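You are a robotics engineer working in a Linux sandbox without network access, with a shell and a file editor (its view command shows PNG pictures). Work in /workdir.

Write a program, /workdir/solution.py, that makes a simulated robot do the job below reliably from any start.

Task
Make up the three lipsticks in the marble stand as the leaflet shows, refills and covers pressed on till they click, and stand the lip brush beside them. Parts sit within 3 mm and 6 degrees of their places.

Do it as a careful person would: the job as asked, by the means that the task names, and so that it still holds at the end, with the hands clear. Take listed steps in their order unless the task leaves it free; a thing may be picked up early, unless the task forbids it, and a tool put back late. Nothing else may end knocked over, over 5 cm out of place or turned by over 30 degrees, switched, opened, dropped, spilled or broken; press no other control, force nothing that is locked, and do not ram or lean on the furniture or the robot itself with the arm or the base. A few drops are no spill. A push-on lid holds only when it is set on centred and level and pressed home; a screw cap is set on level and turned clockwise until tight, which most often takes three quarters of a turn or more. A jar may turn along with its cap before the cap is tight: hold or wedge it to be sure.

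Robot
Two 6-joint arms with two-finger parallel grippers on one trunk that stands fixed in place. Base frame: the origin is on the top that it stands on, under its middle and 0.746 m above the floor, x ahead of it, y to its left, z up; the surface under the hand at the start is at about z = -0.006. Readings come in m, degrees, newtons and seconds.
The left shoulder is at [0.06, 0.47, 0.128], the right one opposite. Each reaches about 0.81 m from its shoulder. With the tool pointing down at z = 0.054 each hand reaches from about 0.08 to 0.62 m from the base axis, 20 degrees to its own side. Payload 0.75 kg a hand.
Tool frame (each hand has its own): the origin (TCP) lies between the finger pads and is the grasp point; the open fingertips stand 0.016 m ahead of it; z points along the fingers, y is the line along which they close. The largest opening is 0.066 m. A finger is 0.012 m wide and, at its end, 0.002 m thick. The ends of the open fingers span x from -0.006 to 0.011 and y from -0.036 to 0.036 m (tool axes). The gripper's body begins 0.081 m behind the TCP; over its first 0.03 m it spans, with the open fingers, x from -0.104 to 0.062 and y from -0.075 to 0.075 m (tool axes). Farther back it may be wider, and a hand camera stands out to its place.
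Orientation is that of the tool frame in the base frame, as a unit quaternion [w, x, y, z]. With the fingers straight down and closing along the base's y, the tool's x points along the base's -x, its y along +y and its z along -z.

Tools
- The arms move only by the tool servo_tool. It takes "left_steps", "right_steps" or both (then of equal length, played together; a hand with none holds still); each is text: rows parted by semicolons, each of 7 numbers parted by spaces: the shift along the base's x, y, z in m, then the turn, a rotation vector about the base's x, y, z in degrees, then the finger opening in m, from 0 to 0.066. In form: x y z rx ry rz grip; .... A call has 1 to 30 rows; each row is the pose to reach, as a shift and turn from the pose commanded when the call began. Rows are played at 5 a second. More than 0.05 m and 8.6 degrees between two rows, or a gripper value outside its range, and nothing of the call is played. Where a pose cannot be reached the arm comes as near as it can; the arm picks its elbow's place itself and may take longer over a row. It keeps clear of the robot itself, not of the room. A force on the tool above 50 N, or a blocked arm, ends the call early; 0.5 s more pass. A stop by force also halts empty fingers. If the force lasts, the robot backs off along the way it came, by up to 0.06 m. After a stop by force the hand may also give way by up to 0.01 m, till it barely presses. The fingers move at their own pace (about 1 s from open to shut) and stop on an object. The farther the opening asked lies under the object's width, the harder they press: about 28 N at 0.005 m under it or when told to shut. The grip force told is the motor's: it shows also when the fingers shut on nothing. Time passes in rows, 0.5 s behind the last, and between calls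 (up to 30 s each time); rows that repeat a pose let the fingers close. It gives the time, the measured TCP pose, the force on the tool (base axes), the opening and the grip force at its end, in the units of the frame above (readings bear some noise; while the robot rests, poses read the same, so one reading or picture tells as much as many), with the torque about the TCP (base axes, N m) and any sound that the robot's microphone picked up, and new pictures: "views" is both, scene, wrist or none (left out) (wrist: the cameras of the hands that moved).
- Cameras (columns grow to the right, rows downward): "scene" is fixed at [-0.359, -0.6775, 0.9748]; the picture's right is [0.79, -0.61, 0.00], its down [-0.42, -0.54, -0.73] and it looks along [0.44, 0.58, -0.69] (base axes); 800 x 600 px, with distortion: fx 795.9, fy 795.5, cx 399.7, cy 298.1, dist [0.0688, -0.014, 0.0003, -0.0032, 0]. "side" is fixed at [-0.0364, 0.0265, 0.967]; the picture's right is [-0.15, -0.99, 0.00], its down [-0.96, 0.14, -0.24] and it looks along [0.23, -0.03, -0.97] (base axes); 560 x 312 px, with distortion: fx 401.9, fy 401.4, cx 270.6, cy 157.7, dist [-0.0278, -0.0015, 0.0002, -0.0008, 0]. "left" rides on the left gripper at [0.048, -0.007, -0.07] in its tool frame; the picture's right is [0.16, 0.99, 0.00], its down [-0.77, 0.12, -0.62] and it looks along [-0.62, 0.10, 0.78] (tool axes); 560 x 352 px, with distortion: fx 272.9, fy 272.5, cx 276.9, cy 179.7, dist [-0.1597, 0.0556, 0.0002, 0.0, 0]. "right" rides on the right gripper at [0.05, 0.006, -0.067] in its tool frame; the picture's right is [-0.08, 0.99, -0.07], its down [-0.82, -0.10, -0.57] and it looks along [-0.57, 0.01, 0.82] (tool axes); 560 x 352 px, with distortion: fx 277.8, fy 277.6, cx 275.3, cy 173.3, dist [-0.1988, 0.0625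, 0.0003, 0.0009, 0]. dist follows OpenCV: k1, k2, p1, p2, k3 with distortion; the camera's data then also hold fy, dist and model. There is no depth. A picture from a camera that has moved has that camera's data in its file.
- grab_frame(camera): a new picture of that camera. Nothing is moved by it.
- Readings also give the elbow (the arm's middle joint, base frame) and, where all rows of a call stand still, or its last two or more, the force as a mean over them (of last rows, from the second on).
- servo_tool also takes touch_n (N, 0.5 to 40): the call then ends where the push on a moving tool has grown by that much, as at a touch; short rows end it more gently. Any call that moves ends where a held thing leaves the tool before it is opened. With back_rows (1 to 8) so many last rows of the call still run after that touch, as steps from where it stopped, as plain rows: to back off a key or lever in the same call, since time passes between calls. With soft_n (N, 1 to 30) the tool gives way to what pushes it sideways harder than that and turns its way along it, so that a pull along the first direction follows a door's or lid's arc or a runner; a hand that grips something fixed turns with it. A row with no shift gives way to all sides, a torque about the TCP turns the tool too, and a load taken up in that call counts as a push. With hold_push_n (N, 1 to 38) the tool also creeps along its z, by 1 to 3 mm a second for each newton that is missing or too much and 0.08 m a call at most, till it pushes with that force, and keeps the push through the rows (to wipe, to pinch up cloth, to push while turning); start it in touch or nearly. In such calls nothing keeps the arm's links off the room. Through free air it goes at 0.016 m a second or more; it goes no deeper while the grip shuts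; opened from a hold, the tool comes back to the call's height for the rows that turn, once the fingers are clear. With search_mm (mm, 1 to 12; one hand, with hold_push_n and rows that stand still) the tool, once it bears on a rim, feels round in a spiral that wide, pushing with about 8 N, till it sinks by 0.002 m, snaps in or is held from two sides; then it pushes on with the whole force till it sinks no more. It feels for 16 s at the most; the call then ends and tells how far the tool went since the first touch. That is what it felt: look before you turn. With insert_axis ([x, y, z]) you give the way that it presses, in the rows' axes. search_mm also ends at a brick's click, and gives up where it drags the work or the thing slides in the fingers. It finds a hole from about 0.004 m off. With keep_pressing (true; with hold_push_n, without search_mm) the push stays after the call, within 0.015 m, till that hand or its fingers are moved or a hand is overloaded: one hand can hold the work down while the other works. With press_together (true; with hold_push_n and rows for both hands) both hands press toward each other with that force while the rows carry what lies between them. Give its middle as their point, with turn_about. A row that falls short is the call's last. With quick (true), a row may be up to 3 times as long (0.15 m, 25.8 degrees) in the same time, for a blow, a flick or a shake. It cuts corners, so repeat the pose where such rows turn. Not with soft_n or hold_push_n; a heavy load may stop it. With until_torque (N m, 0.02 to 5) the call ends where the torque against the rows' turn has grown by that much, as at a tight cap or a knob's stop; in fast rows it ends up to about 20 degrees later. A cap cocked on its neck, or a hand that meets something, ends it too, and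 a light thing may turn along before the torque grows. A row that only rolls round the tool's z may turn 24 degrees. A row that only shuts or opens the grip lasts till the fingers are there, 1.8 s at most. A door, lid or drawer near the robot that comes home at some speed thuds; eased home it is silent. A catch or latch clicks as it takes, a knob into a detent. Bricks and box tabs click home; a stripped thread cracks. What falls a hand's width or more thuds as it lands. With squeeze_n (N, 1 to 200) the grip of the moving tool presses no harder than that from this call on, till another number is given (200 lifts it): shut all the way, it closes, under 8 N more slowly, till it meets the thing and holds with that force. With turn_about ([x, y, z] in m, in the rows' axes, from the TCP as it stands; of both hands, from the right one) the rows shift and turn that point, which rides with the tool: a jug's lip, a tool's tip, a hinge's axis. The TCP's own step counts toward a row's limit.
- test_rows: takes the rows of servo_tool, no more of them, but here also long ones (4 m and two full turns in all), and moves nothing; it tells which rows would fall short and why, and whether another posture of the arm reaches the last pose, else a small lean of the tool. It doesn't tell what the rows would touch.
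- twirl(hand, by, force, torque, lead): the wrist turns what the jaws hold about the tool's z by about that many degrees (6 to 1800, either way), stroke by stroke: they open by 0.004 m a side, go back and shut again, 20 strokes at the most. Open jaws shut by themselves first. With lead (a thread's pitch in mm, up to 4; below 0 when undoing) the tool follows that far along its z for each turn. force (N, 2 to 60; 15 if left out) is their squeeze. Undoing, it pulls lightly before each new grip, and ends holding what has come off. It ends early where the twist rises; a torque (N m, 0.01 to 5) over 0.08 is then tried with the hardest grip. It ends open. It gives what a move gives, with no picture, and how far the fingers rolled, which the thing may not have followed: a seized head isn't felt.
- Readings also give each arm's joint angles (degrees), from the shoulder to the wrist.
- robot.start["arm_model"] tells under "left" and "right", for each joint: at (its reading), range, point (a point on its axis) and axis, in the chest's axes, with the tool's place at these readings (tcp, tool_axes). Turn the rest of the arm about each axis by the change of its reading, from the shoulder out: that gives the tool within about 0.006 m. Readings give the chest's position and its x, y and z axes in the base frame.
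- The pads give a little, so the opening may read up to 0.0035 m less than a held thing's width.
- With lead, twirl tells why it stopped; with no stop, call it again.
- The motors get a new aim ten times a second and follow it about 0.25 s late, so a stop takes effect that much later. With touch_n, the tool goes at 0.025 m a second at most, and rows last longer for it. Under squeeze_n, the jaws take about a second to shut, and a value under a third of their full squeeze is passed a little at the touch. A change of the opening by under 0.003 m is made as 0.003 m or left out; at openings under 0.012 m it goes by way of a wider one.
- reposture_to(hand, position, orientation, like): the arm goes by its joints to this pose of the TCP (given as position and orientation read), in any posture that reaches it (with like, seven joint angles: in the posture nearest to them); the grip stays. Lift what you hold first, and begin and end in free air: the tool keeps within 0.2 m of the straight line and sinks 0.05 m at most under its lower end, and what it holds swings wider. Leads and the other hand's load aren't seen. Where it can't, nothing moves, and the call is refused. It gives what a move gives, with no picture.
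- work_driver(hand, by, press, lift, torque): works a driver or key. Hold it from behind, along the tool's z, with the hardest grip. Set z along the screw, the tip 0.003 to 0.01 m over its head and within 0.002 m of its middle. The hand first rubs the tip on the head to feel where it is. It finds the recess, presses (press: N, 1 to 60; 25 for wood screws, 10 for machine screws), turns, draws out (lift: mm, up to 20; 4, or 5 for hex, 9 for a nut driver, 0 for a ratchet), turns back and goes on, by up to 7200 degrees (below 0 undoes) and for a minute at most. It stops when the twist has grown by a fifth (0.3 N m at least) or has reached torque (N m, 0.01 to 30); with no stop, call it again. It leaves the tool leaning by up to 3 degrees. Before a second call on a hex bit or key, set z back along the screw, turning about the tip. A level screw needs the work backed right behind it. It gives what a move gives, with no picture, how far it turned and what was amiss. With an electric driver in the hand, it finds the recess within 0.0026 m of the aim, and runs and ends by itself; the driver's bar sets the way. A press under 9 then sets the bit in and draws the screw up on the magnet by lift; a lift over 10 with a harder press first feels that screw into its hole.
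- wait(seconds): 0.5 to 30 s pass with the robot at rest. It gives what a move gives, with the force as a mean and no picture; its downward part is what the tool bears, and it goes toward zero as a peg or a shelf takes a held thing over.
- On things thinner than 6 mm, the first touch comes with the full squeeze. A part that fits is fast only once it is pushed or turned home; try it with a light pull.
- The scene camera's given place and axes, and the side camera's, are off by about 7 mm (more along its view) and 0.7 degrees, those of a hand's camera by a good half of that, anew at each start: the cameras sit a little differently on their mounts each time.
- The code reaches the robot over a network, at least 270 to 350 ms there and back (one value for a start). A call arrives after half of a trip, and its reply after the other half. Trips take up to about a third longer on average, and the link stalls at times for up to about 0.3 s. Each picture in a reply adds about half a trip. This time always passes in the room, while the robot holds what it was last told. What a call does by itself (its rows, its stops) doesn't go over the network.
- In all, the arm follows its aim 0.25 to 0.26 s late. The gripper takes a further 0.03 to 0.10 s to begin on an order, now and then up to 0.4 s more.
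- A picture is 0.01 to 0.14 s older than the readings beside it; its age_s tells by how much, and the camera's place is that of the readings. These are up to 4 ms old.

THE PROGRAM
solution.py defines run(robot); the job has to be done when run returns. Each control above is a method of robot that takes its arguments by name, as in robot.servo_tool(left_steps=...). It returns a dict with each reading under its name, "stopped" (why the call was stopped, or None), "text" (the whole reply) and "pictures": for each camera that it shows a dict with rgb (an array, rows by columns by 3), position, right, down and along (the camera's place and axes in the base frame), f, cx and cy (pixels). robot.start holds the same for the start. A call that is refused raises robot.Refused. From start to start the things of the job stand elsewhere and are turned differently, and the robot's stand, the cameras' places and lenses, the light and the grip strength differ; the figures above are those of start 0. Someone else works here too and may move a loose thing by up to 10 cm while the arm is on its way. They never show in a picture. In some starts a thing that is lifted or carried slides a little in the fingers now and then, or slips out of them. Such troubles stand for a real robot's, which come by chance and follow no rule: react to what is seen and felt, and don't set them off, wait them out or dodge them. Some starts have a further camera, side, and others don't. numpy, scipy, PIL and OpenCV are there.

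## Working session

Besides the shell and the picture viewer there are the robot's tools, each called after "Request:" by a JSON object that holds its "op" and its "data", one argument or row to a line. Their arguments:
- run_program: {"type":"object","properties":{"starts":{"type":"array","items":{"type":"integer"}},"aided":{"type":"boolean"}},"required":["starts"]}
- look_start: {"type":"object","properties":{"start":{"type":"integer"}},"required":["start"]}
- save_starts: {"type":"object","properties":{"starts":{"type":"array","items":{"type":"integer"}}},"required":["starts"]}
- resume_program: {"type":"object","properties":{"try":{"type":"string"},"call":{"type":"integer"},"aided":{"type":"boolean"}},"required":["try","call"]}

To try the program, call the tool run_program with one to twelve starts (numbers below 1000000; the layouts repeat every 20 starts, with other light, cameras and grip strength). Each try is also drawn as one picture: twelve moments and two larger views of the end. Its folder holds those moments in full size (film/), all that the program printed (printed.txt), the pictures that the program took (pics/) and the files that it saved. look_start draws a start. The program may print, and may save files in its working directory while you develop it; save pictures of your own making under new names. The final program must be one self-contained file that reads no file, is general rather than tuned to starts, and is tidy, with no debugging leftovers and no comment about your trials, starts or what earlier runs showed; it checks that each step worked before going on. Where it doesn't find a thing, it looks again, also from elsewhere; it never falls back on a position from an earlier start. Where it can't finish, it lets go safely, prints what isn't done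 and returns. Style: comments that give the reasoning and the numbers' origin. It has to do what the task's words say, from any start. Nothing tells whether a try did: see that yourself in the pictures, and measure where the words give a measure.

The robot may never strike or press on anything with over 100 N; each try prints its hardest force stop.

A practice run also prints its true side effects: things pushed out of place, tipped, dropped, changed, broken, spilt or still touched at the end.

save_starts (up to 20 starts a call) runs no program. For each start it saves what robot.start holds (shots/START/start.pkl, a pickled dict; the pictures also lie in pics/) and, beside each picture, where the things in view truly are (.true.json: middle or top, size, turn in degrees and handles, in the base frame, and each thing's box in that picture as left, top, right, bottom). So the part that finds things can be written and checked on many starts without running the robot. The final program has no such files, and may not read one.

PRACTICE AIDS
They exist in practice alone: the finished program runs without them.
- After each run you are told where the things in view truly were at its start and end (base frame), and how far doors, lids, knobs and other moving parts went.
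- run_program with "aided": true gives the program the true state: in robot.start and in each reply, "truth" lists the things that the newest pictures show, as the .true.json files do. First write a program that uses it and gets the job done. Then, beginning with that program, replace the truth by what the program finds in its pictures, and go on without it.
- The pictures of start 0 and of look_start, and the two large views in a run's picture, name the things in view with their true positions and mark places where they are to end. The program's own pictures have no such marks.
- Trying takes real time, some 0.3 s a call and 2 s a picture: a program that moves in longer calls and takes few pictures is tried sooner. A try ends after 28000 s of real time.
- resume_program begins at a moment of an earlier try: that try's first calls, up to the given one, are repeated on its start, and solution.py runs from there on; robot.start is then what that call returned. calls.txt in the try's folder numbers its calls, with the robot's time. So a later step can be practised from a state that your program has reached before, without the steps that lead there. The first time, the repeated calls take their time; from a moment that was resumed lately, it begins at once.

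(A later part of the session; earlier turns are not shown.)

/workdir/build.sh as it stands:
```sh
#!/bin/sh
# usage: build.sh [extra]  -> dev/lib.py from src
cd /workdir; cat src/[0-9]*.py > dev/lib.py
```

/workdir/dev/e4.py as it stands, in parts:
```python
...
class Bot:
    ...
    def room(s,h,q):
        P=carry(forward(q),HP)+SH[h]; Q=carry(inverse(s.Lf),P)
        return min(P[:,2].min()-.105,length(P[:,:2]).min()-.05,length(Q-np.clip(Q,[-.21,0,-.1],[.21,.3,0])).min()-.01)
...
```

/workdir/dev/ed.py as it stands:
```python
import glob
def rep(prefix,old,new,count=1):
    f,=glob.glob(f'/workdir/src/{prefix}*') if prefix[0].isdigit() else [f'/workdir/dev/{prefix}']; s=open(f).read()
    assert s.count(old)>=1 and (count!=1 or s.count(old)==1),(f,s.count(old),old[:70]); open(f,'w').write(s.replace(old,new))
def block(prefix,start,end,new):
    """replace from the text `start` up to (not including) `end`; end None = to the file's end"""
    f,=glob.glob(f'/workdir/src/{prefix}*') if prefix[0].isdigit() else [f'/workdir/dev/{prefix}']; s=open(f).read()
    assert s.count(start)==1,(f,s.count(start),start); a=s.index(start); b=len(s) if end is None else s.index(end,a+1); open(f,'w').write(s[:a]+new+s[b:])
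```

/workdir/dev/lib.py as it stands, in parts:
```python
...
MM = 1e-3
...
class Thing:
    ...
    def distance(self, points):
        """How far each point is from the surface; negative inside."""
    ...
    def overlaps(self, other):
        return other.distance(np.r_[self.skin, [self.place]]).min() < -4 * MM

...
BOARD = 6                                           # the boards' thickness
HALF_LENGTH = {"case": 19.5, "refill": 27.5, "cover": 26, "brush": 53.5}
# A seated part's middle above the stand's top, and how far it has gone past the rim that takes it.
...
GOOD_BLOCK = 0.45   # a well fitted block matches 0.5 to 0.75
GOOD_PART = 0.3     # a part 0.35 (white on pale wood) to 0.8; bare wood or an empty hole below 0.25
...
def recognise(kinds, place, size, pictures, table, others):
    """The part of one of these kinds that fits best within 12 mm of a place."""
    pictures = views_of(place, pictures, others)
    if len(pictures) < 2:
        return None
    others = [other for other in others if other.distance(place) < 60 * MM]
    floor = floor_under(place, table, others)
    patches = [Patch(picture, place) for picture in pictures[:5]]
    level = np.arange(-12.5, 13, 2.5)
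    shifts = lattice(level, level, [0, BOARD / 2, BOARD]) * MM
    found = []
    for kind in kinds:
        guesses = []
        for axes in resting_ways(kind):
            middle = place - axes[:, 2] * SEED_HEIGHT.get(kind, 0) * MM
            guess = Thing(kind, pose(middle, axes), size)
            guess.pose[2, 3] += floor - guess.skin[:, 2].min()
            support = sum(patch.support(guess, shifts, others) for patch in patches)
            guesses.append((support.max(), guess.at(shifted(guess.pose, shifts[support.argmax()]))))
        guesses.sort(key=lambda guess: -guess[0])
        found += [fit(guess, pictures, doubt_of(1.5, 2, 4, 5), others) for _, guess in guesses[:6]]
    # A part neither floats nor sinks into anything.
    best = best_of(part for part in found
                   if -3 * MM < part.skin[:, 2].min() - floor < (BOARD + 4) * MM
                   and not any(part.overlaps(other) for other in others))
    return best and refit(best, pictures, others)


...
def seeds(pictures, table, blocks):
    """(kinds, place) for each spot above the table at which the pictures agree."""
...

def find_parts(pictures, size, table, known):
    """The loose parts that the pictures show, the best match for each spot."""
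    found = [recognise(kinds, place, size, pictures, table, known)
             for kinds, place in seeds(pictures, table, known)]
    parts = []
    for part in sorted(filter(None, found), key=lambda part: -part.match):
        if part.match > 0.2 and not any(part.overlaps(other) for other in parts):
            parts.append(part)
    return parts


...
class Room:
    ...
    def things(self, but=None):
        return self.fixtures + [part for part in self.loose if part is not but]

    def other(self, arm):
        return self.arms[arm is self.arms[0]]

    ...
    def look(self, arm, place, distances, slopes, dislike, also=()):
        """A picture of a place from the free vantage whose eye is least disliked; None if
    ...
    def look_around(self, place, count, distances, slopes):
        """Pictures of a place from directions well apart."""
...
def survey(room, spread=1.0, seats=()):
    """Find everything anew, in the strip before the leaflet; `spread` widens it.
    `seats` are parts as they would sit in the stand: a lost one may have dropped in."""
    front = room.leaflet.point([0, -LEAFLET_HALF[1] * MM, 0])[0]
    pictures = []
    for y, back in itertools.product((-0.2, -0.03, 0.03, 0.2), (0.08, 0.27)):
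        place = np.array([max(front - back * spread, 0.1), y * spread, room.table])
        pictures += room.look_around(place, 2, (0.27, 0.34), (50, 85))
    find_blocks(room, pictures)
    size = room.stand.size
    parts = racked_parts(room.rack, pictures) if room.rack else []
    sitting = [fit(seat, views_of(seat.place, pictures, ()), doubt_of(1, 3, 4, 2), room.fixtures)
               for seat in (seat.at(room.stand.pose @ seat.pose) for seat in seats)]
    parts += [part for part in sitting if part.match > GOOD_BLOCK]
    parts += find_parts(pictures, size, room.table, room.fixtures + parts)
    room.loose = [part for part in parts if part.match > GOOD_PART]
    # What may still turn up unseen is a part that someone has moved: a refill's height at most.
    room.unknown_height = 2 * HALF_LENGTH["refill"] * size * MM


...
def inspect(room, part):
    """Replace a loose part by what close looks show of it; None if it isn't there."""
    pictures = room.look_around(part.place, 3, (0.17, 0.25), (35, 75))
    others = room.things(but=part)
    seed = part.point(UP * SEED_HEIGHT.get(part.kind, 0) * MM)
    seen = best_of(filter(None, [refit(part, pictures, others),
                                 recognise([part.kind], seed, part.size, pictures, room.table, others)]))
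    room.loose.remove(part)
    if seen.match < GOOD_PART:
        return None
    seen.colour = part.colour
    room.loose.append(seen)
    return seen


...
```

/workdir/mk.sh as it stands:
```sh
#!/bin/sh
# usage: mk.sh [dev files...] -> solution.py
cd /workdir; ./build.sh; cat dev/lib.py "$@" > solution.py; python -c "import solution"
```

```bash
cd /workdir && cat src/80_handling.py src/85_inserting.py src/90_job.py; cat dev/hook.py
```

```text
# ---------------------------------------------------------------------------
# Picking a part up and putting it down
# ---------------------------------------------------------------------------

def clear_height(part, tool):
    """How far the hand has to rise from this pose for its fingertips to clear the part."""
    return part.skin[:, 2].max() - carry(tool, PINCH)[2] + 10 * MM


def last_look(room, arm, part):
    """The part as the hand sees it just before it takes hold."""
    seen = fit(part, [arm.picture()], doubt_of(1.5, 0, 0, 3), room.things(but=part))
    if seen.match < 0.5 * part.match or length(seen.place - part.place) > 5 * MM:
        raise Trouble(f"the {part} is no longer where it was")
    return seen


def pick_up(room, part, plan):
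    arm = plan.arm
    room.park(room.other(arm))
    arm.opening = plan.opening
    # From 35 mm up, the camera has the part in sight however the hand leans.
    over = max(35 * MM, clear_height(part, part.pose @ plan.grip))
    room.come_down(arm, shifted(part.pose @ plan.grip, over * UP))
    seen = last_look(room, arm, part)
    grasp = seen.pose @ plan.grip
    arm.settle(shifted(grasp, (over - 10 * MM) * UP), 2 * MM)
    arm.settle(grasp)
    arm.set_fingers(0)
    # The gap reads up to 3.5 mm under a held thing's width.
    if not -4.5 * MM < arm.gap - plan.width < 3.5 * MM:
        raise Trouble(f"the fingers missed the {part}")
    # Closing centres the part between the fingers and squares it to them.
    meant = inverse(plan.grip)
    off = twist_between(meant, inverse(arm.tool) @ seen.pose) * [1, 0, 1, 0, 1, 0]
    arm.load, arm.load_gap = part.at(nudged(meant, off)), arm.gap
    room.loose.remove(part)
    arm.creep(shifted(grasp, (RACK_DEPTH + 6) * MM * UP))
    room.rise(arm)


def let_go(room, arm):
    """Open the fingers and draw them up off the part. Returns the part as it was left."""
    part, arm.load = arm.held, None
    arm.relax()
    wide = arm.gap + 16 * MM
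    roomy = clearance(arm.balls(arm.joints, wide), room.things()) > 2 * MM
    arm.set_fingers(wide if roomy else arm.gap + MM + 2 * RELEASE)
    arm.creep(shifted(arm.tool, clear_height(part, arm.tool) * UP))
    return part


def lay_down(room, arm, goal):
    """Leave the held part on the table at this pose. On a board, the arm gives way by its height."""
    tool = goal @ inverse(arm.load.pose)
    room.come_down(arm, shifted(tool, 25 * MM * UP))
    arm.settle(shifted(tool, (BOARD + 3) * MM * UP), 2 * MM)
    arm.creep(tool)
    room.loose.append(let_go(room, arm))
    room.rise(arm)
    return room.loose[-1]


# ---------------------------------------------------------------------------
# Setting a part in. The fits are about half a millimetre wide, so the other
# hand's camera watches from the side, and the last of the way is felt.
# ---------------------------------------------------------------------------

CLICKS = ("refill", "cover")
PRESSES = (5, 10, 15, 20, 25, 30)   # N; a push fit takes up to about 28
# Where to try, against where the cameras have the seat: right there, then round about it.
TRIES = np.r_[np.zeros((2, 3)), 1.5 * MM * spokes(5)[[0, 2, 4, 1, 3]]]


def tool_over(arm, seat, height):
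    return shifted(seat, height * UP) @ inverse(arm.load.pose)


def height_over(arm, seat):
    return arm.held.place[2] - seat[2, 3]


def post_watcher(room, arm, seat, depth):
    """Aim the other hand's camera at the rim, across this hand's view and past its fingers."""
    rim = arm.load.at(seat).point(-HALF_LENGTH[arm.load.kind] * MM * UP) + depth * UP
    place = rim + 15 * MM * UP
    tool = tool_over(arm, seat, depth)
    own_view = unit(carry(tool, arm.mount[:3, 3]) - place)
    hand = arm.balls(arm.joints_for(tool), arm.gap)
    hand = hand[hand[:, 3] > 0]

    def dislike(eyes):
        sights, offsets = unit(eyes - place), hand[:, :3] - place
        passes = np.sqrt(abs(length(offsets) ** 2 - np.maximum(sights @ offsets.T, 0) ** 2)) - hand[:, 3]
        return (3 * (sights @ own_view) ** 2 + 3 * room.hidden(rim + 3 * MM * UP, eyes)
                + 4 * ramp(passes.min(1), 12 * MM, 2 * MM))

    sweep = [arm.balls(joints, arm.gap) for joints in arm.line_to(tool_over(arm, seat, 0))]
    picture = room.look(room.other(arm), place, (0.17, 0.32), (15, 55), dislike, sweep)
    if picture is None:
        raise Trouble("the other hand finds no place to watch from")
    return picture


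def anchor(room, picture, others):
    """Correct a picture's pose by the stand in it, so that it measures against the stand.
    Tells whether the stand is where it was taken to be."""
    seen = fit(room.stand, [picture], doubt_of(1.5, 1, 0.3, 0.7), room.built + others)
    there = seen.match > GOOD_PART and length(seen.place - room.stand.place) < 6 * MM
    if there:
        picture.camera = room.stand.pose @ inverse(seen.pose) @ picture.camera
    return there


def gauge(room, arm):
    """Measure with both cameras how the part sits in the fingers."""
    held = arm.held
    pictures = own, side = arm.picture(), room.other(arm).picture()
    side.blank_finger(arm.tool, arm.gap, np.sign(carry(inverse(arm.tool), side.eye)[1]))
    anchor(room, own, [held])
    if not anchor(room, side, [held]):
        raise Trouble("the stand has moved")
    square = SPINS[held.kind] == 4
    seen = fit(held, pictures, doubt_of(0.8, 0.8, 1.2, square), room.fixtures)
    slid = fit(held, pictures, doubt_of(3, 3, 6, 3 * square), room.fixtures, searches=2)
    if slid.match > seen.match + 0.03:
        seen = slid
    if seen.match < GOOD_PART:
        raise Trouble(f"the {held} can't be made out in the fingers")
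    arm.load = held.at(inverse(arm.tool) @ seen.pose)
    return seen


def sink(arm, seat):
    """Lower the part into its seat in steps of 4 mm. Where it catches, a light push
    slides it down a chamfer, though not off a rim. Tells whether it got there."""
    stalls = 0
    while stalls < 3 and not arm.clicked and height_over(arm, seat) > (3 if stalls else 1.5) * MM:
        before = height_over(arm, seat)
        if stalls == 2:
            arm.press(7, arm.joints)
        else:
            arm.creep(tool_over(arm, seat, max(before - 4 * MM, -MM)))
        stalls = stalls + 1 if before - height_over(arm, seat) < MM else 0
    return arm.clicked or height_over(arm, seat) < 5 * MM


def press_home(arm, seat):
    """Press ever harder until it clicks, or the fingers slide down the part."""
    joints = arm.joints
    for force in PRESSES:
        if arm.clicked or height_over(arm, seat) < -4 * MM:
            break
        arm.press(force, joints)
    return arm.clicked


def check_seated(room, arm, part):
    """Look with both cameras whether the part sits at its pose, and where the stand now is."""
    pictures = [arm.picture(), room.other(arm).picture()]
    stand, before = fit(room.stand, pictures, doubt_of(2, 0, 0, 1), room.built + [part]), room.stand
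    room.stand = stand
    part = part.at(stand.pose @ inverse(before.pose) @ part.pose)
    return sits_right(part, pictures, room.fixtures)


def sits_right(part, pictures, others):
    """Whether the pictures show the part within the task's 3 mm and 6 degrees of this pose."""
    seen = best_of(fit(part, pictures, doubt_of(0.5, 0.7, 1, 1) * wider, others) for wider in (1, 3))
    off = twist_between(part.pose, seen.pose)
    return seen.match > GOOD_PART and length(off[:3]) < 3 * MM and length(off[3:5]) < 6 * DEG


def set_in(room, arm, seat):
    """Bring the held part to its seat, press it home if it clicks, and leave it there."""
    part = arm.load.at(seat)
    seated = part.at(inverse(room.stand.pose) @ seat)
    depth = SEAT_DEPTH[part.kind] * part.size * MM
    # A cover has to come down over the refill first.
    tops = [t.skin[:, 2].max() for t in room.built if length((t.place - part.place)[:2]) < 10 * MM]
    start = max([depth, *(tops - part.skin[:, 2].min())]) + 10 * MM
    room.park(room.other(arm))
    room.travel(arm, arm.joints_for(room.above(arm, tool_over(arm, seat, start))))
    if not anchor(room, post_watcher(room, arm, seat, depth), [arm.held]):
        raise Trouble("the stand has moved")
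    arm.follow(arm.line_to(tool_over(arm, seat, start + 8 * MM)), 0.3)
    gauge(room, arm)
    arm.clicked = False
    for height in np.arange(start - 3 * MM, depth + 10 * MM, -15 * MM):
        arm.settle(tool_over(arm, seat, height))
    for aside in TRIES:
        arm.settle(tool_over(arm, seat, depth + 6 * MM))
        gauge(room, arm)
        arm.settle(tool_over(arm, shifted(seat, aside), depth + 2.5 * MM), MM)
        if sink(arm, shifted(seat, aside)):
            break
    else:
        raise Trouble(f"the {part} does not go in")
    fast = part.kind in CLICKS and press_home(arm, seat)
    if fast:
        room.seated.append(seated)
    let_go(room, arm)
    room.rise(arm)
    sits = check_seated(room, arm, part)
    if not fast:
        if part.kind in CLICKS or not sits:
            raise Trouble(f"the {part} is not home")
        room.seated.append(seated)
    room.park(room.other(arm))


# ---------------------------------------------------------------------------
# The job
# ---------------------------------------------------------------------------

ATTEMPTS = 7    # at each of the leaflet's steps


def install(room, part, seat):
    """Bring a loose part to its seat, which is given in the stand's frame."""
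    for _ in range(3):
        plan, direct = choose_plan(room, part, room.stand.pose @ seat)
        pick_up(room, part, plan)
        if direct:
            return set_in(room, plan.arm, plan.goal)
        laid = lay_down(room, plan.arm, plan.goal)
        part = inspect(room, laid)
        if part is None:
            raise Trouble(f"the {laid} did not stay where it was laid")
    raise Trouble(f"the {part} can't be turned upright")


def name_parts(room, kind, colours):
    """The loose parts of a kind by their colours, after a close look at each."""
    seen = [inspect(room, part) for part in room.loose[:] if part.kind == kind]
    parts = sorted(filter(None, seen), key=lambda part: -part.match)[:len(colours)]
    if len(parts) < len(colours):
        raise Trouble(f"a {kind} is not to be seen")
    names = colours_of([part.shade for part in parts], {name: PALETTES[kind][name] for name in colours})
    for part, name in zip(parts, names):
        part.colour = name
    return dict(zip(names, parts))


def back_off(room):
    """After trouble: get the hands up and away, keeping hold of what they still hold."""
    for arm in sorted(room.arms, key=lambda arm: arm.tool[2, 3]):
        with suppress(Trouble):
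            arm.relax()
        with suppress(Trouble):
            if not arm.load:
                arm.set_fingers(max(arm.opening, arm.gap + 8 * MM))
            room.rise(arm)
    # Either arm may be in the other's way at first.
    for arm in 2 * room.arms:
        with suppress(Trouble):
            room.park(arm)


def put_away(room, arm):
    """Leave the held part on a free spot of the table. A round one would not stay
    standing, so it is laid as flat as the grip allows."""
    for tilt in (90, 0, 65) if SPINS[arm.load.kind] == 4 else (90, 65, 45):
        goal = best_goal(room, arm, resting_poses(room, arm.load, tilt * DEG))
        if goal is not None:
            room.park(room.other(arm))
            return lay_down(room, arm, goal)
    raise Trouble(f"there is no place for the {arm.load}")


def do_step(room, kind, seats):
    """Set in the parts of one kind; `seats` has a pose in the stand's frame for each colour."""
    def open_seats():
        done = [part.colour for part in room.seated if part.kind == kind]
        return {colour: seat for colour, seat in seats.items() if colour not in done}

    for attempt in range(ATTEMPTS):
        try:
            if attempt:
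                # Every other search reaches farther out.
                survey(room, 1.0 if attempt % 2 else 1.35,
                       [Thing(kind, seat, room.stand.size) for seat in open_seats().values()])
            for arm in room.arms:
                if arm.load:
                    goal = best_goal(room, arm, [room.stand.pose @ seats[arm.load.colour]])
                    # Every third time, a part that keeps failing gets a fresh grip.
                    if goal is None or attempt % 3 == 0:
                        put_away(room, arm)
                    else:
                        set_in(room, arm, goal)
            # The order changes, in case one part is in another's way.
            colours = list(np.roll(list(open_seats()), attempt))
            parts = name_parts(room, kind, colours)
            for colour in colours:
                install(room, parts[colour], seats[colour])
        except Trouble as trouble:
            print(f"Trying again: {trouble}.")
            back_off(room)
        if not open_seats():
            return
    raise Trouble(f"{ATTEMPTS} attempts at the {kind}s were not enough")


def prepare(room):
    """Calibrate the arms and find the things."""
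    for _ in range(3):
        get_bearings(room)
        if calibrate_arms(room):
            return survey(room)
    raise Trouble("the arms can't be calibrated on the stand")


def run(robot):
    room = Room(robot)
    counts = {"case": 3, "refill": 3, "cover": 3, "brush": 1}
    try:
        prepare(room)
        lacquers = read_leaflet(room, DRAWN_COVERS, 5, LACQUERS)
        waxes = read_leaflet(room, DRAWN_REFILLS, 8, WAXES)
        # The leaflet's order. It lists colours from the far end of the stand to the brush's.
        for kind, colours, places in (("case", lacquers, POCKETS), ("refill", waxes, POCKETS),
                                      ("cover", lacquers, POCKETS), ("brush", ["black"], [BRUSH_HOLE])):
            do_step(room, kind, {colour: pose(np.array([x, 0, SEAT_HEIGHT[kind]]) * room.stand.size * MM)
                                 for colour, x in zip(colours, places)})
    except Trouble as trouble:
        print(f"Giving up: {trouble}.")
        for arm in room.arms:
            if arm.load:
                with suppress(Trouble):
                    put_away(room, arm)
    back_off(room)
    for kind, count in counts.items():
        missing = count - sum(part.kind == kind for part in room.seated)
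        if missing:
            print(f"Not done: {missing} {kind}(s) not in place.")

# ---- dev hook
import pickle, time, copy, traceback
np.set_printoptions(suppress=True,linewidth=200,precision=2)
LOG=[]; TRUTH={}; STATE={'room':None,'tag':'','n':0,'t':0}
def say(*a): LOG.append(dict(say=' '.join(map(str,('[%d %.0fs]'%(STATE['n'],STATE['t']),*a)))))
def tw(a,b): return (twist_between(a,b)/np.repeat([MM,DEG],3)).round(1)
def dump_things(ts): return [(t.kind,t.pose,t.size,t.colour) for t in ts]
class Spy:
    def __init__(s,r): s.r=r; s.start=r.start; s.Refused=r.Refused
    def __getattr__(s,name):
        def call(**k):
            r=getattr(s.r,name)(**k); STATE['n']+=1; STATE['t']=r.get('t',STATE['t']); STATE['last']=r
            if r.get('truth'): TRUTH['now']=r['truth']
            stack=[f.name for f in traceback.extract_stack()[-14:-1]]
            LOG.append(dict(n=STATE['n'],name=name,args=k,stack=stack,reply={a:b for a,b in r.items() if a!='pictures'}))
            for a in r:
                if 'sound' in a or 'hear' in a: say('SOUND',a,r[a])
            if r.get('stopped'): say('STOPPED',r['stopped'],stack[-4:])
            return r
        return call
_picture=Arm.picture
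def _pic(s):
    p=_picture(s); room=STATE['room']; d=dict(STATE['last']['pictures'][s.side]); d['rgb']=cv2.imencode('.png',d['rgb'])[1]
    p.n=STATE['n']
    LOG[-1].update(pic=d,side=s.side,cal=(s.zeros,s.mount,s.foot,s.white,s.gap),things=dump_things(room.things()),held=dump_things([a.held for a in room.arms if a.load]),tools={a.side:(a.tool,a.gap) for a in room.arms},table=room.table)
    return p
Arm.picture=_pic
_send=Arm.send
def _pl(s,aims,**k):
    n=STATE['n']
    try: return _send(s,aims,**k)
    finally:
        if STATE['n']>n: [d for d in LOG[-4:] if 'n' in d][-1].update(side=s.side,aim=s.aim,joints=s.joints,tool=s.tool,load=s.load and s.load.pose)
Arm.send=_pl
_init=Room.__init__
def _in(s,robot): _init(s,robot); STATE['room']=s
Room.__init__=_in
def true_near(kind,place):
    c=[t for t in TRUTH.get('now',[]) if t['name'].endswith(kind)]
    return min(c,key=lambda t:length(t['centre']-place)) if c else None
def true_rel(kind,place):
    st=true_near('stand',place); t=true_near(kind,place)
    if not(st and t): return None
    return ((np.array(t['centre'])-[*st['centre'][:2],st['foot_top_z'][1]])@rot_z(st['yaw']*DEG)/MM/(st['size'][0]/.17)).round(1),(t['yaw']-st['yaw']+45)%90-45,t['tilt']
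def f1(v): return '['+' '.join('%.1f'%x for x in v)+']'
def tr(kind,place):
    t=true_rel(kind,place); return '' if t is None else 'true %s y%d t%d'%(f1(t[0]),t[1],t[2])
def wrap(name,after=None,before=None,owner=None):
    f=getattr(owner,name) if owner else globals()[name]
    def g(*a,**k):
        b=before(*a,**k) if before else None; r=f(*a,**k)
        if after: after(r,b,*a,**k)
        return r
    if owner: setattr(owner,name,g)
    else: globals()[name]=g
_print=print
def print(*a): say('PRINT',*a); _print(*a)
def _off(arm):
    seat=STATE.get('seat')
    if seat is None or not arm.load: return ''
    tip=-UP*HALF_LENGTH[arm.load.kind]*MM; return f1((arm.held.point(tip)-arm.load.at(seat).point(tip))/MM)+'F%.0f'%STATE['last'].get(arm.side+'_force',[0,0,0])[2]
wrap('calibrate_arms',lambda r,b,room:say('cal',r,'%.3f'%room.stand.size))
wrap('survey',lambda r,b,room,*a,**k:say('SURVEY stand %.2f leaf %.2f rack %.2f'%(room.stand.match,room.leaflet.match,room.rack.match if room.rack else 0),*['%s %.2f'%(p.kind[:2],p.match) for p in room.loose]))
wrap('read_leaflet',lambda r,*a:say('leaflet',r))
wrap('inspect',lambda r,b,room,p:say('inspect',p,f1(p.place/MM),r and '%.2f %s lean %.0f (%.2f %.2f %.2f)'%(r.match,f1(tw(p.pose,r.pose)[:3]),lean(r.pose)/DEG,*tint(r.shade),r.shade[1])))
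wrap('choose_plan',lambda r,b,room,p,seat:say('PLAN',p,'direct' if r[1] else 'MOVE',r[0].arm.side,'c%.1f'%r[0].cost,'lean %.0f %.0f w%.0f'%(180-lean(p.pose@r[0].grip)/DEG,np.sign(r[0].grip[2,0])*(180-lean(r[0].goal@r[0].grip)/DEG),r[0].width/MM)))
wrap('last_look',lambda r,b,room,arm,p:say(' look %.2f'%r.match,f1(tw(p.pose,r.pose))))
wrap('pick_up',lambda r,b,room,p,plan:say(' gap %.1f of %.1f'%(plan.arm.gap/MM,plan.width/MM)))
wrap('gauge',lambda r,b,room,arm,*a,**k:say(' gauge %.2f'%r.match,f1(tw(b.pose,arm.held.pose)),'rel',f1(room.stand.nominal(arm.held.place)/MM),'t%.0f'%(lean(arm.held.pose)/DEG),tr(b.kind,b.place)),lambda room,arm,*a,**k:arm.held)
def _s0(arm,seat): STATE['seat']=seat; STATE['trace']=[_off(arm)]
def _s1(r,b,arm,seat): say(' sink',r,*STATE['trace']); STATE['trace']=[]
wrap('sink',_s1,_s0); wrap('press_home',_s1,_s0)
for _n,_t in (('creep',''),('press','P')): wrap(_n,lambda r,b,arm,*a,_t=_t:STATE.setdefault('trace',[]).append(_t+_off(arm)),owner=Arm)
wrap('check_seated',lambda r,b,room,arm,p:say(' DONE',r,tr(p.kind,p.place),'stand',f1(tw(b.pose,room.stand.pose)[[0,1,5]])),lambda room,*a:room.stand)
_ph=press_home
def press_home(arm,seat):
    j=arm.joints; r=_ph(arm,seat)
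    if r and SLIPTEST and not STATE.get('slip'+arm.load.kind):
        STATE['slip'+arm.load.kind]=1; j=arm.joints; arm.relax(); _s0(arm,seat)
        for f in (15,20,25,30):
            arm.press(f,j)
            if height_over(arm,seat)<-4*MM: break
        arm.relax(); say(' sliptest',*STATE['trace'])
    return r
SLIPTEST=True
_run=run
def run(robot):
    t0=time.time()
    try: _run(Spy(robot))
    except Exception: say(traceback.format_exc()); _print(traceback.format_exc()[-500:])
    finally:
        pickle.dump([dict(start={k:v for k,v in robot.start.items()})]+LOG,open('log.pkl','wb'))
        open('say.txt','w').write('\n'.join(d['say'] for d in LOG if 'say' in d)+'\n'); _print('real %.0fs'%(time.time()-t0))
```

```bash
cd /workdir/dev && cat t35.py && cat u.py && ls ../runs | tr '\n' ' '
```

```text
# replay calibration + first survey from a log
import sys,time; from u import *
import lib; from lib import *
np.set_printoptions(precision=1)
for run in sys.argv[1:]:
    L=rlog(run); room=Room(Stub(L[0]['start'])); A={a.side:a for a in room.arms}
    def pics(ns):
        P=[rpic(L,n) for n in ns]
        for p in P: A[p.arm.side].white=p.arm.white; p.arm=A[p.arm.side]; p.place()
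        return P
    g=groups(L,'survey')[0]; C=pics(groups(L,'calibrate_arms')[-1]); stand=C[0].stand
    fits=[(p,spot_stand(p,stand.place[2],[stand.size])) for p in C]; S=[Sighting(stand,p,s) for p,s in fits if s.match>GOOD_BLOCK]; calibrate(room.arms,S)
    room.stand=stand; room.sightings=sightings_of(stand.at(stand.pose),[p.place() for p in C]); room.table=stand.point([0,0,-.03])[2]
    P=pics(g); room.leaflet=[t for t in P[0].things if t.kind=='leaflet'][0]
    it=iter([P]+[[]]*20); room.look_around=lambda *a:next(it); t0=time.time(); survey(room); T=truth_at(L,0,g[-1]); st=[t for t in T if 'stand' in t['name']][0]
    print(run,'%.0fs size %.3f/%.3f'%(time.time()-t0,room.stand.size,st['size'][0]/.17),'stand %.2f rack %.2f leaf %.2f'%tuple(fit(b,P,doubt_of(1,1,0,1),room.things(but=b) if 0 else ()).match for b in (room.stand,room.rack,room.leaflet)),*['%s%.2f'%(p.kind[:2],p.match) for p in room.loose])
    print('  err',*[min((p.place-t['centre'] for t in T if t['name'].endswith(p.kind)),key=length).__mul__(1e3).round().astype(int) for p in room.loose])
import json,pickle,numpy as np,cv2
from scipy.spatial.transform import Rotation as Ro
def load(s):
    d=pickle.load(open(f'/workdir/shots/{s}/start.pkl','rb'))
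    T={}
    for c in d['pictures']:
        for t in json.load(open(f'/workdir/shots/{s}/pics/000_{c}.true.json'))['things']:
            T[(t['name'],tuple(t['centre']))]=t
    return d,list(T.values())
def proj(p,X):
    R=np.array([p['right'],p['down'],p['along']]); Y=(np.asarray(X)-p['position'])@R.T
    x=Y[...,0]/Y[...,2]; y=Y[...,1]/Y[...,2]; r2=x*x+y*y; k1,k2,p1,p2,k3=p['dist']
    g=1+k1*r2+k2*r2*r2
    xd=x*g+2*p1*x*y+p2*(r2+2*x*x); yd=y*g+p1*(r2+2*y*y)+2*p2*x*y
    return np.stack([p['f']*xd+p['cx'],p['fy']*yd+p['cy']],-1)
def save(n,im): cv2.imwrite(f'/workdir/v/{n}.png',np.ascontiguousarray(im[...,::-1]) if im.ndim==3 else im)
def grid(ims,n):
    h=max(i.shape[0] for i in ims); w=max(i.shape[1] for i in ims); r=-(-len(ims)//n)
    o=np.zeros((r*h,n*w,3),np.uint8)
    for k,i in enumerate(ims): o[k//n*h:k//n*h+i.shape[0],k%n*w:k%n*w+i.shape[1]]=i if i.ndim==3 else i[...,None]
    return o
def logs(s,run='007'): return pickle.load(open(f'/workdir/runs/{run}_start{s}/log.pkl','rb'))
def tagged(L,word): return [(d,h,p) for d in L if word in d['tag'] for h,p in d['pictures'].items()]
def gam(im,g=.6): return (255*(np.clip(im,0,255)/255.)**g).astype(np.uint8)
np.set_printoptions(suppress=True,linewidth=200,precision=4)
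DATA=(5,0,1,2,3,7,8,12,14,17)
class Stub:
    def __init__(s,st): s.start=st
def draw(p,things,z=1,others=(),box=None,g=1):
    from lib import Outline
    im=cv2.resize(gam(p.rgb,g),None,fx=z,fy=z,interpolation=cv2.INTER_CUBIC)
    cs,_=cv2.findContours(cv2.resize(1-p.clear,None,fx=z,fy=z),cv2.RETR_LIST,1); cv2.drawContours(im,cs,-1,(255,0,255))
    for t in things:
        for u in Outline(t,p,[o for o in others if o is not t],2).pixels: cv2.circle(im,tuple(int(round((v+.5)*z-.5)) for v in u),int(z>2),(0,255,0),-1)
    if box is not None:
        c=(p.project(box[0])+.5)*z-.5; im=cv2.getRectSubPix(im,(box[1],box[1]),tuple(float(round(v)) for v in c))
    return im
def world(s):
    """calibrated arms, stand and all hand pictures of data run s"""
    import lib
    L=logs(s); cal,S,size=pickle.load(open(f'/tmp/cal{s}.pkl','rb')); arms={h:lib.Arm(Stub(L[0]),h) for h in cal}; P=[]
    for h,a in arms.items(): a.zeros,a.mount,a.foot=cal[h]
    for d in L:
        for h,p in d['pictures'].items():
            if h in arms: arms[h].gap=d[h+'_finger_gap']; P.append(lib.Picture(p,arms[h])); P[-1].tag=d['tag']; P[-1].raw=p['rgb']
    S=lib.Thing('stand',S,size)
    for a in arms.values(): a.white=np.median([lib.marble_colour(S,p) for p in P if p.tag=='cal '+a.side],0)
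    return arms,S,P
def true_room(s):
    import lib
    from lib import Thing,pose,rot_z,rot_y,rot_x,DEG
    d,T=load(s); room=lib.Room(Stub(d)); get=lambda n:[t for t in T if t['name'].endswith(n)]
    st=get('stand')[0]; size=st['size'][0]/.17; room.table=st['foot_top_z'][0]; room.unknown_height=.06
    blk=lambda k,t:Thing(k,pose([*t['centre'][:2],t['foot_top_z'][1]],rot_z(t['yaw']*DEG)),size)
    room.stand=blk('stand',st); room.rack=blk('rack',get('rack')[0]) if get('rack') else None; lf=get('leaflet')[0]
    room.leaflet=Thing('leaflet',pose([*lf['centre'][:2],room.table],rot_z(lf['yaw']*DEG))@pose([0,-.0965,0],rot_x(62*DEG))@pose([0,.1525,0]))
    room.loose=[Thing(k,pose(t['centre'],rot_z(t['yaw']*DEG)@rot_y(t['tilt']*DEG)),size) for k in('case','refill','cover','brush') for t in get(k)]
    for a in room.arms: a.joints=lib.TUCKED.copy()
    return room
def rlog(name): return pickle.load(open(f'/workdir/runs/{name.replace("_","_start")}/log.pkl','rb'))
def rpic(L,n):
    """the last picture at or before call n, with what the program knew then"""
    import lib
    d=[d for d in L if 'pic' in d and d['n']<=n][-1]; a=lib.Arm(Stub(L[0]['start']),d['side']); a.zeros,a.mount,a.foot,a.white,a.gap=d['cal']
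    raw=cv2.imdecode(d['pic']['rgb'],1); p=lib.Picture(dict(d['pic'],rgb=raw),a); p.raw=raw; p.d=d; p.n=d['n']
    p.things=[lib.Thing(*t) for t in d['things']]; p.held=[lib.Thing(*t) for t in d['held']]; p.stand=next((t for t in p.things if t.kind=='stand'),None)
    return p
def crop(p,place,w=90,z=4,things=(),others=(),g=.7):
    from lib import Outline
    c=np.round(p.project(place)); im=cv2.resize(gam(cv2.getRectSubPix(p.raw,(w+1,w+1),tuple(map(float,c))),g),None,fx=z,fy=z,interpolation=cv2.INTER_CUBIC)
    for t in things:
        for u in Outline(t,p,[o for o in others if o is not t],2).pixels:
            x,y=np.round((u-c+w/2+.5)*z-.5).astype(int)
            if 0<=x<im.shape[1] and 0<=y<im.shape[0]: im[y:y+2,x:x+2]=(0,255,0)
    cv2.putText(im,str(getattr(p,'n','')),(3,14),0,.5,(255,255,0)); return im
def truth_at(L,lo,hi):
    """true things shown in calls lo..hi (latest wins)"""
    T=[]
    for d in L:
        if lo<=d.get('n',-1)<=hi:
            for t in d['reply'].get('truth') or []:
                single=not t['name'].endswith(('case','refill','cover'))
                T=[o for o in T if not(o['name']==t['name'] and (single or np.linalg.norm(np.subtract(o['centre'],t['centre']))<.008))]+[t]
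    return T
def groups(L,word):
    """lists of call numbers of the pictures taken within each call of a function"""
    G=[[]]
    for d in L:
        if 'pic' in d and word in d['stack']: G[-1].append(d['n'])
        elif G[-1] and ('n' in d and word not in d['stack'] or 'say' in d and word in d['say'].lower()): G.append([])
    return [g for g in G if g]
def true_in(p,kind,near,T=None):
    """true part nearest to a place, carried into the program's frame by way of the stand"""
    import lib
    from lib import pose,rot_z,rot_y,DEG
    T=T or p.d['reply']['truth']; st=[t for t in T if t['name'].endswith('stand')][0]
    M=p.stand.pose@np.linalg.inv(pose([*st['centre'][:2],st['foot_top_z'][1]],rot_z(st['yaw']*DEG)))
    c=[lib.Thing(kind,M@pose(t['centre'],rot_z(t['yaw']*DEG)@rot_y(t['tilt']*DEG*(t['tilt']>10))),p.stand.size) for t in T if t['name'].endswith(kind)]
    return min(c,key=lambda t:np.linalg.norm(t.place-near))
def upright_crop(p,t,z=4.5,half=(22,62),things=()):
    import lib
    a,b=p.project(t.point([[0,0,-.05],[0,0,.05]])); d=(b-a)/100; c=p.project(t.place); e=np.array([-d[1],d[0]])
    xs,ys=np.arange(-half[0],half[0],1/z),np.arange(half[1],-half[1],-1/z)
    px=c+xs[None,:,None]*e+ys[:,None,None]*d
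    im=gam(cv2.remap(p.raw,px.astype(np.float32),None,cv2.INTER_CUBIC),.6)
    for th in things:
        for u in lib.Outline(th,p,(),2).pixels:
            x,y=((u-c)@e/(d@d)+half[0])*z,(half[1]-(u-c)@d/(d@d))*z; cv2.circle(im,(int(x),int(y)),1,(0,255,0),-1)
    cv2.putText(im,str(p.n),(3,14),0,.5,(255,255,0)); return im
003_start5 004_start22 004_start5 005_start13 005_start30 005_start5 007_start0 007_start1 007_start12 007_start14 007_start17 007_start2 007_start3 007_start5 007_start7 007_start8 008_start2 008_start5 009_start13 009_start5 009_start9 010_start0 010_start2 010_start3 010_start5 011_start5 
```

```bash
cd /workdir/dev && export OMP_NUM_THREADS=1 OPENBLAS_NUM_THREADS=1 && cat > e.py <<'E'
from ed import *
rep('52','''    """The loose parts that the pictures show, the best match for each spot."""
    found = [recognise(kinds, place, size, pictures, table, known)
             for kinds, place in seeds(pictures, table, known)]
    parts = []
    for part in sorted(filter(None, found), key=lambda part: -part.match):
        if part.match > 0.2 and not any(part.overlaps(other) for other in parts):
            parts.append(part)
    return parts''','''    """The loose parts that the pictures show at these seeds, the best match for each spot."""
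    found = [recognise(kinds, place, size, pictures, table, known) for kinds, place in spots]
    parts = []
    for part in sorted(filter(None, found), key=lambda part: -part.match):
        if part.match > GOOD_PART and not any(part.overlaps(other) for other in parts):
            parts.append(part)
    return parts''')
rep('52','def find_parts(pictures, size, table, known):','def find_parts(spots, pictures, size, table, known):')
rep('70','''    parts += find_parts(pictures, size, room.table, room.fixtures + parts)
    room.loose = [part for part in parts if part.match > GOOD_PART]
    # What may still turn up unseen is a part that someone has moved: a refill's height at most.
    room.unknown_height = 2 * HALF_LENGTH["refill"] * size * MM
''','''    known = room.fixtures + parts
    spots = seeds(pictures, room.table, known)
    room.loose = parts + find_parts(spots, pictures, size, room.table, known)
    # What may still turn up unseen is a part that someone has moved: a refill's height at most.
    room.unknown_height = 2 * HALF_LENGTH["refill"] * size * MM
    # While a part is missing, each seed that could be it gets a closer look.
    for kinds, place in spots:
        if any(map(room.lacks, kinds)) and all(part.distance(place) > 12 * MM for part in room.loose):
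            room.loose += find_parts([(kinds, place)], close_looks(room, place), size, room.table, room.things())


def close_looks(room, place):
    return room.look_around(place, 3, (0.17, 0.25), (35, 75))
''')
rep('70','''    pictures = room.look_around(part.place, 3, (0.17, 0.25), (35, 75))
''','''    pictures = close_looks(room, part.place)
''')
rep('65','''    def other(self, arm):''','''    def lacks(self, kind):
        """Whether fewer parts of a kind are known for sure than the set has."""
        known = [*self.seated, *(arm.load for arm in self.arms if arm.load),
                 *(part for part in self.loose if part.match > GOOD_BLOCK)]
        return sum(part.kind == kind for part in known) < COUNTS[kind]

    def other(self, arm):''')
rep('35','''HALF_LENGTH = {''','''COUNTS = {"case": 3, "refill": 3, "cover": 3, "brush": 1}
HALF_LENGTH = {''')
rep('90','''    counts = {"case": 3, "refill": 3, "cover": 3, "brush": 1}
''','')
rep('90','counts.items()','COUNTS.items()')
E
python e.py && cd .. && ./build.sh && cd dev && sed -i 's/room.look_around=lambda \*a:next(it)/room.look_around=lambda *a:(print("close",(a[0]*1e3).round()) if a[1]==3 else 0,next(it))[1]/; s/\[\[\]\]\*20/[[]]*40/' t35.py && (python t35.py 010_0 010_2 & python t35.py 010_3 010_5; wait)
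sed -i 's/doubt_of(1.5, 2, 4, 5), others)/doubt_of(1.5, 1, 3, 5), others)/' lib.py;  (python t35.py 010_0 010_2 & python t35.py 010_3 010_5; wait)
```

```text
close [360.  -6.   6.]
010_0 16s size 1.024/1.018 stand 0.75 rack 0.60 leaf 0.71 re0.56 re0.71 br0.76 co0.71 ca0.68 ca0.62 co0.62 co0.58 ca0.38
  err [-1  4  0] [1 4 0] [1 4 0] [ 2  4 -1] [-2  3  1] [-2  2  1] [1 2 0] [ 2  2 -1] [-2  4  1]
010_2 16s size 1.028/1.029 stand 0.74 rack 0.58 leaf 0.66 re0.72 re0.73 br0.83 co0.71 co0.69 re0.69 ca0.65 ca0.62 co0.60 ca0.39
  err [ 3  3 -1] [ 3  4 -1] [ 3  4 -1] [ 3  3 -1] [ 4  2 -1] [ 3  4 -1] [2 3 0] [ 2  3 -1] [4 2 0] [2 3 0]
010_3 17s size 1.049/1.047 stand 0.76 rack 0.66 leaf 0.74 re0.83 re0.82 br0.81 co0.77 co0.72 re0.70 ca0.69 ca0.67 co0.65 ca0.61
  err [-1  0  0] [-1  1  0] [-2  1  0] [-2  1  1] [-3  2  1] [-1  1  1] [0 1 1] [-1  1  1] [-2  2  0] [0 1 1]
close [ 357. -147.    2.]
010_5 16s size 0.945/0.947 stand 0.77 rack 0.59 leaf 0.73 re0.74 re0.72 re0.56 br0.81 co0.76 co0.75 ca0.70 co0.64 ca0.63 ca0.45
  err [ 3  2 -1] [ 3  1 -1] [ 3  1 -1] [ 4  1 -1] [ 3  1 -1] [ 4  1 -1] [3 1 0] [ 4  0 -1] [ 3  1 -1] [2 0 0]
close [360.  -6.   6.]
010_0 16s size 1.024/1.018 stand 0.75 rack 0.60 leaf 0.71 re0.56 re0.71 br0.76 co0.72 ca0.68 ca0.62 co0.62 co0.58 ca0.38
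  err [-1  4  0] [1 4 0] [1 4 0] [ 2  4 -1] [-2  3  1] [-2  2  1] [1 2 0] [ 2  2 -1] [-2  4  1]
010_2 16s size 1.028/1.029 stand 0.74 rack 0.58 leaf 0.66 re0.72 re0.73 br0.83 co0.71 co0.69 re0.68 ca0.65 ca0.62 co0.60 ca0.39
  err [ 3  3 -1] [ 3  4 -1] [ 3  4 -1] [ 3  3 -1] [ 4  2 -1] [ 3  3 -1] [2 3 0] [ 2  3 -1] [4 2 0] [2 3 0]
010_3 17s size 1.049/1.047 stand 0.76 rack 0.66 leaf 0.74 re0.83 re0.82 br0.81 co0.77 co0.71 re0.70 ca0.69 ca0.67 co0.65 ca0.61
  err [-1  0  0] [-1  1  0] [-2  1  0] [-2  1  1] [-3  2  1] [-1  1  1] [0 1 1] [-1  1  1] [-2  2  0] [0 1 1]
010_5 16s size 0.945/0.947 stand 0.77 rack 0.59 leaf 0.73 re0.74 re0.72 re0.56 br0.81 co0.76 co0.75 ca0.70 co0.64 ca0.63 ca0.45
  err [ 3  2 -1] [ 3  1 -1] [ 3  1 -1] [ 4  1 -1] [ 3  1 -1] [ 4  1 -1] [3 1 0] [ 4  0 -1] [ 3  1 -1] [2 0 0]
```

```bash
cd /workdir && ./build.sh && ./mk.sh dev/hook.py && python -m pyflakes solution.py 2>/dev/null | head
```

```text
(no output)
```

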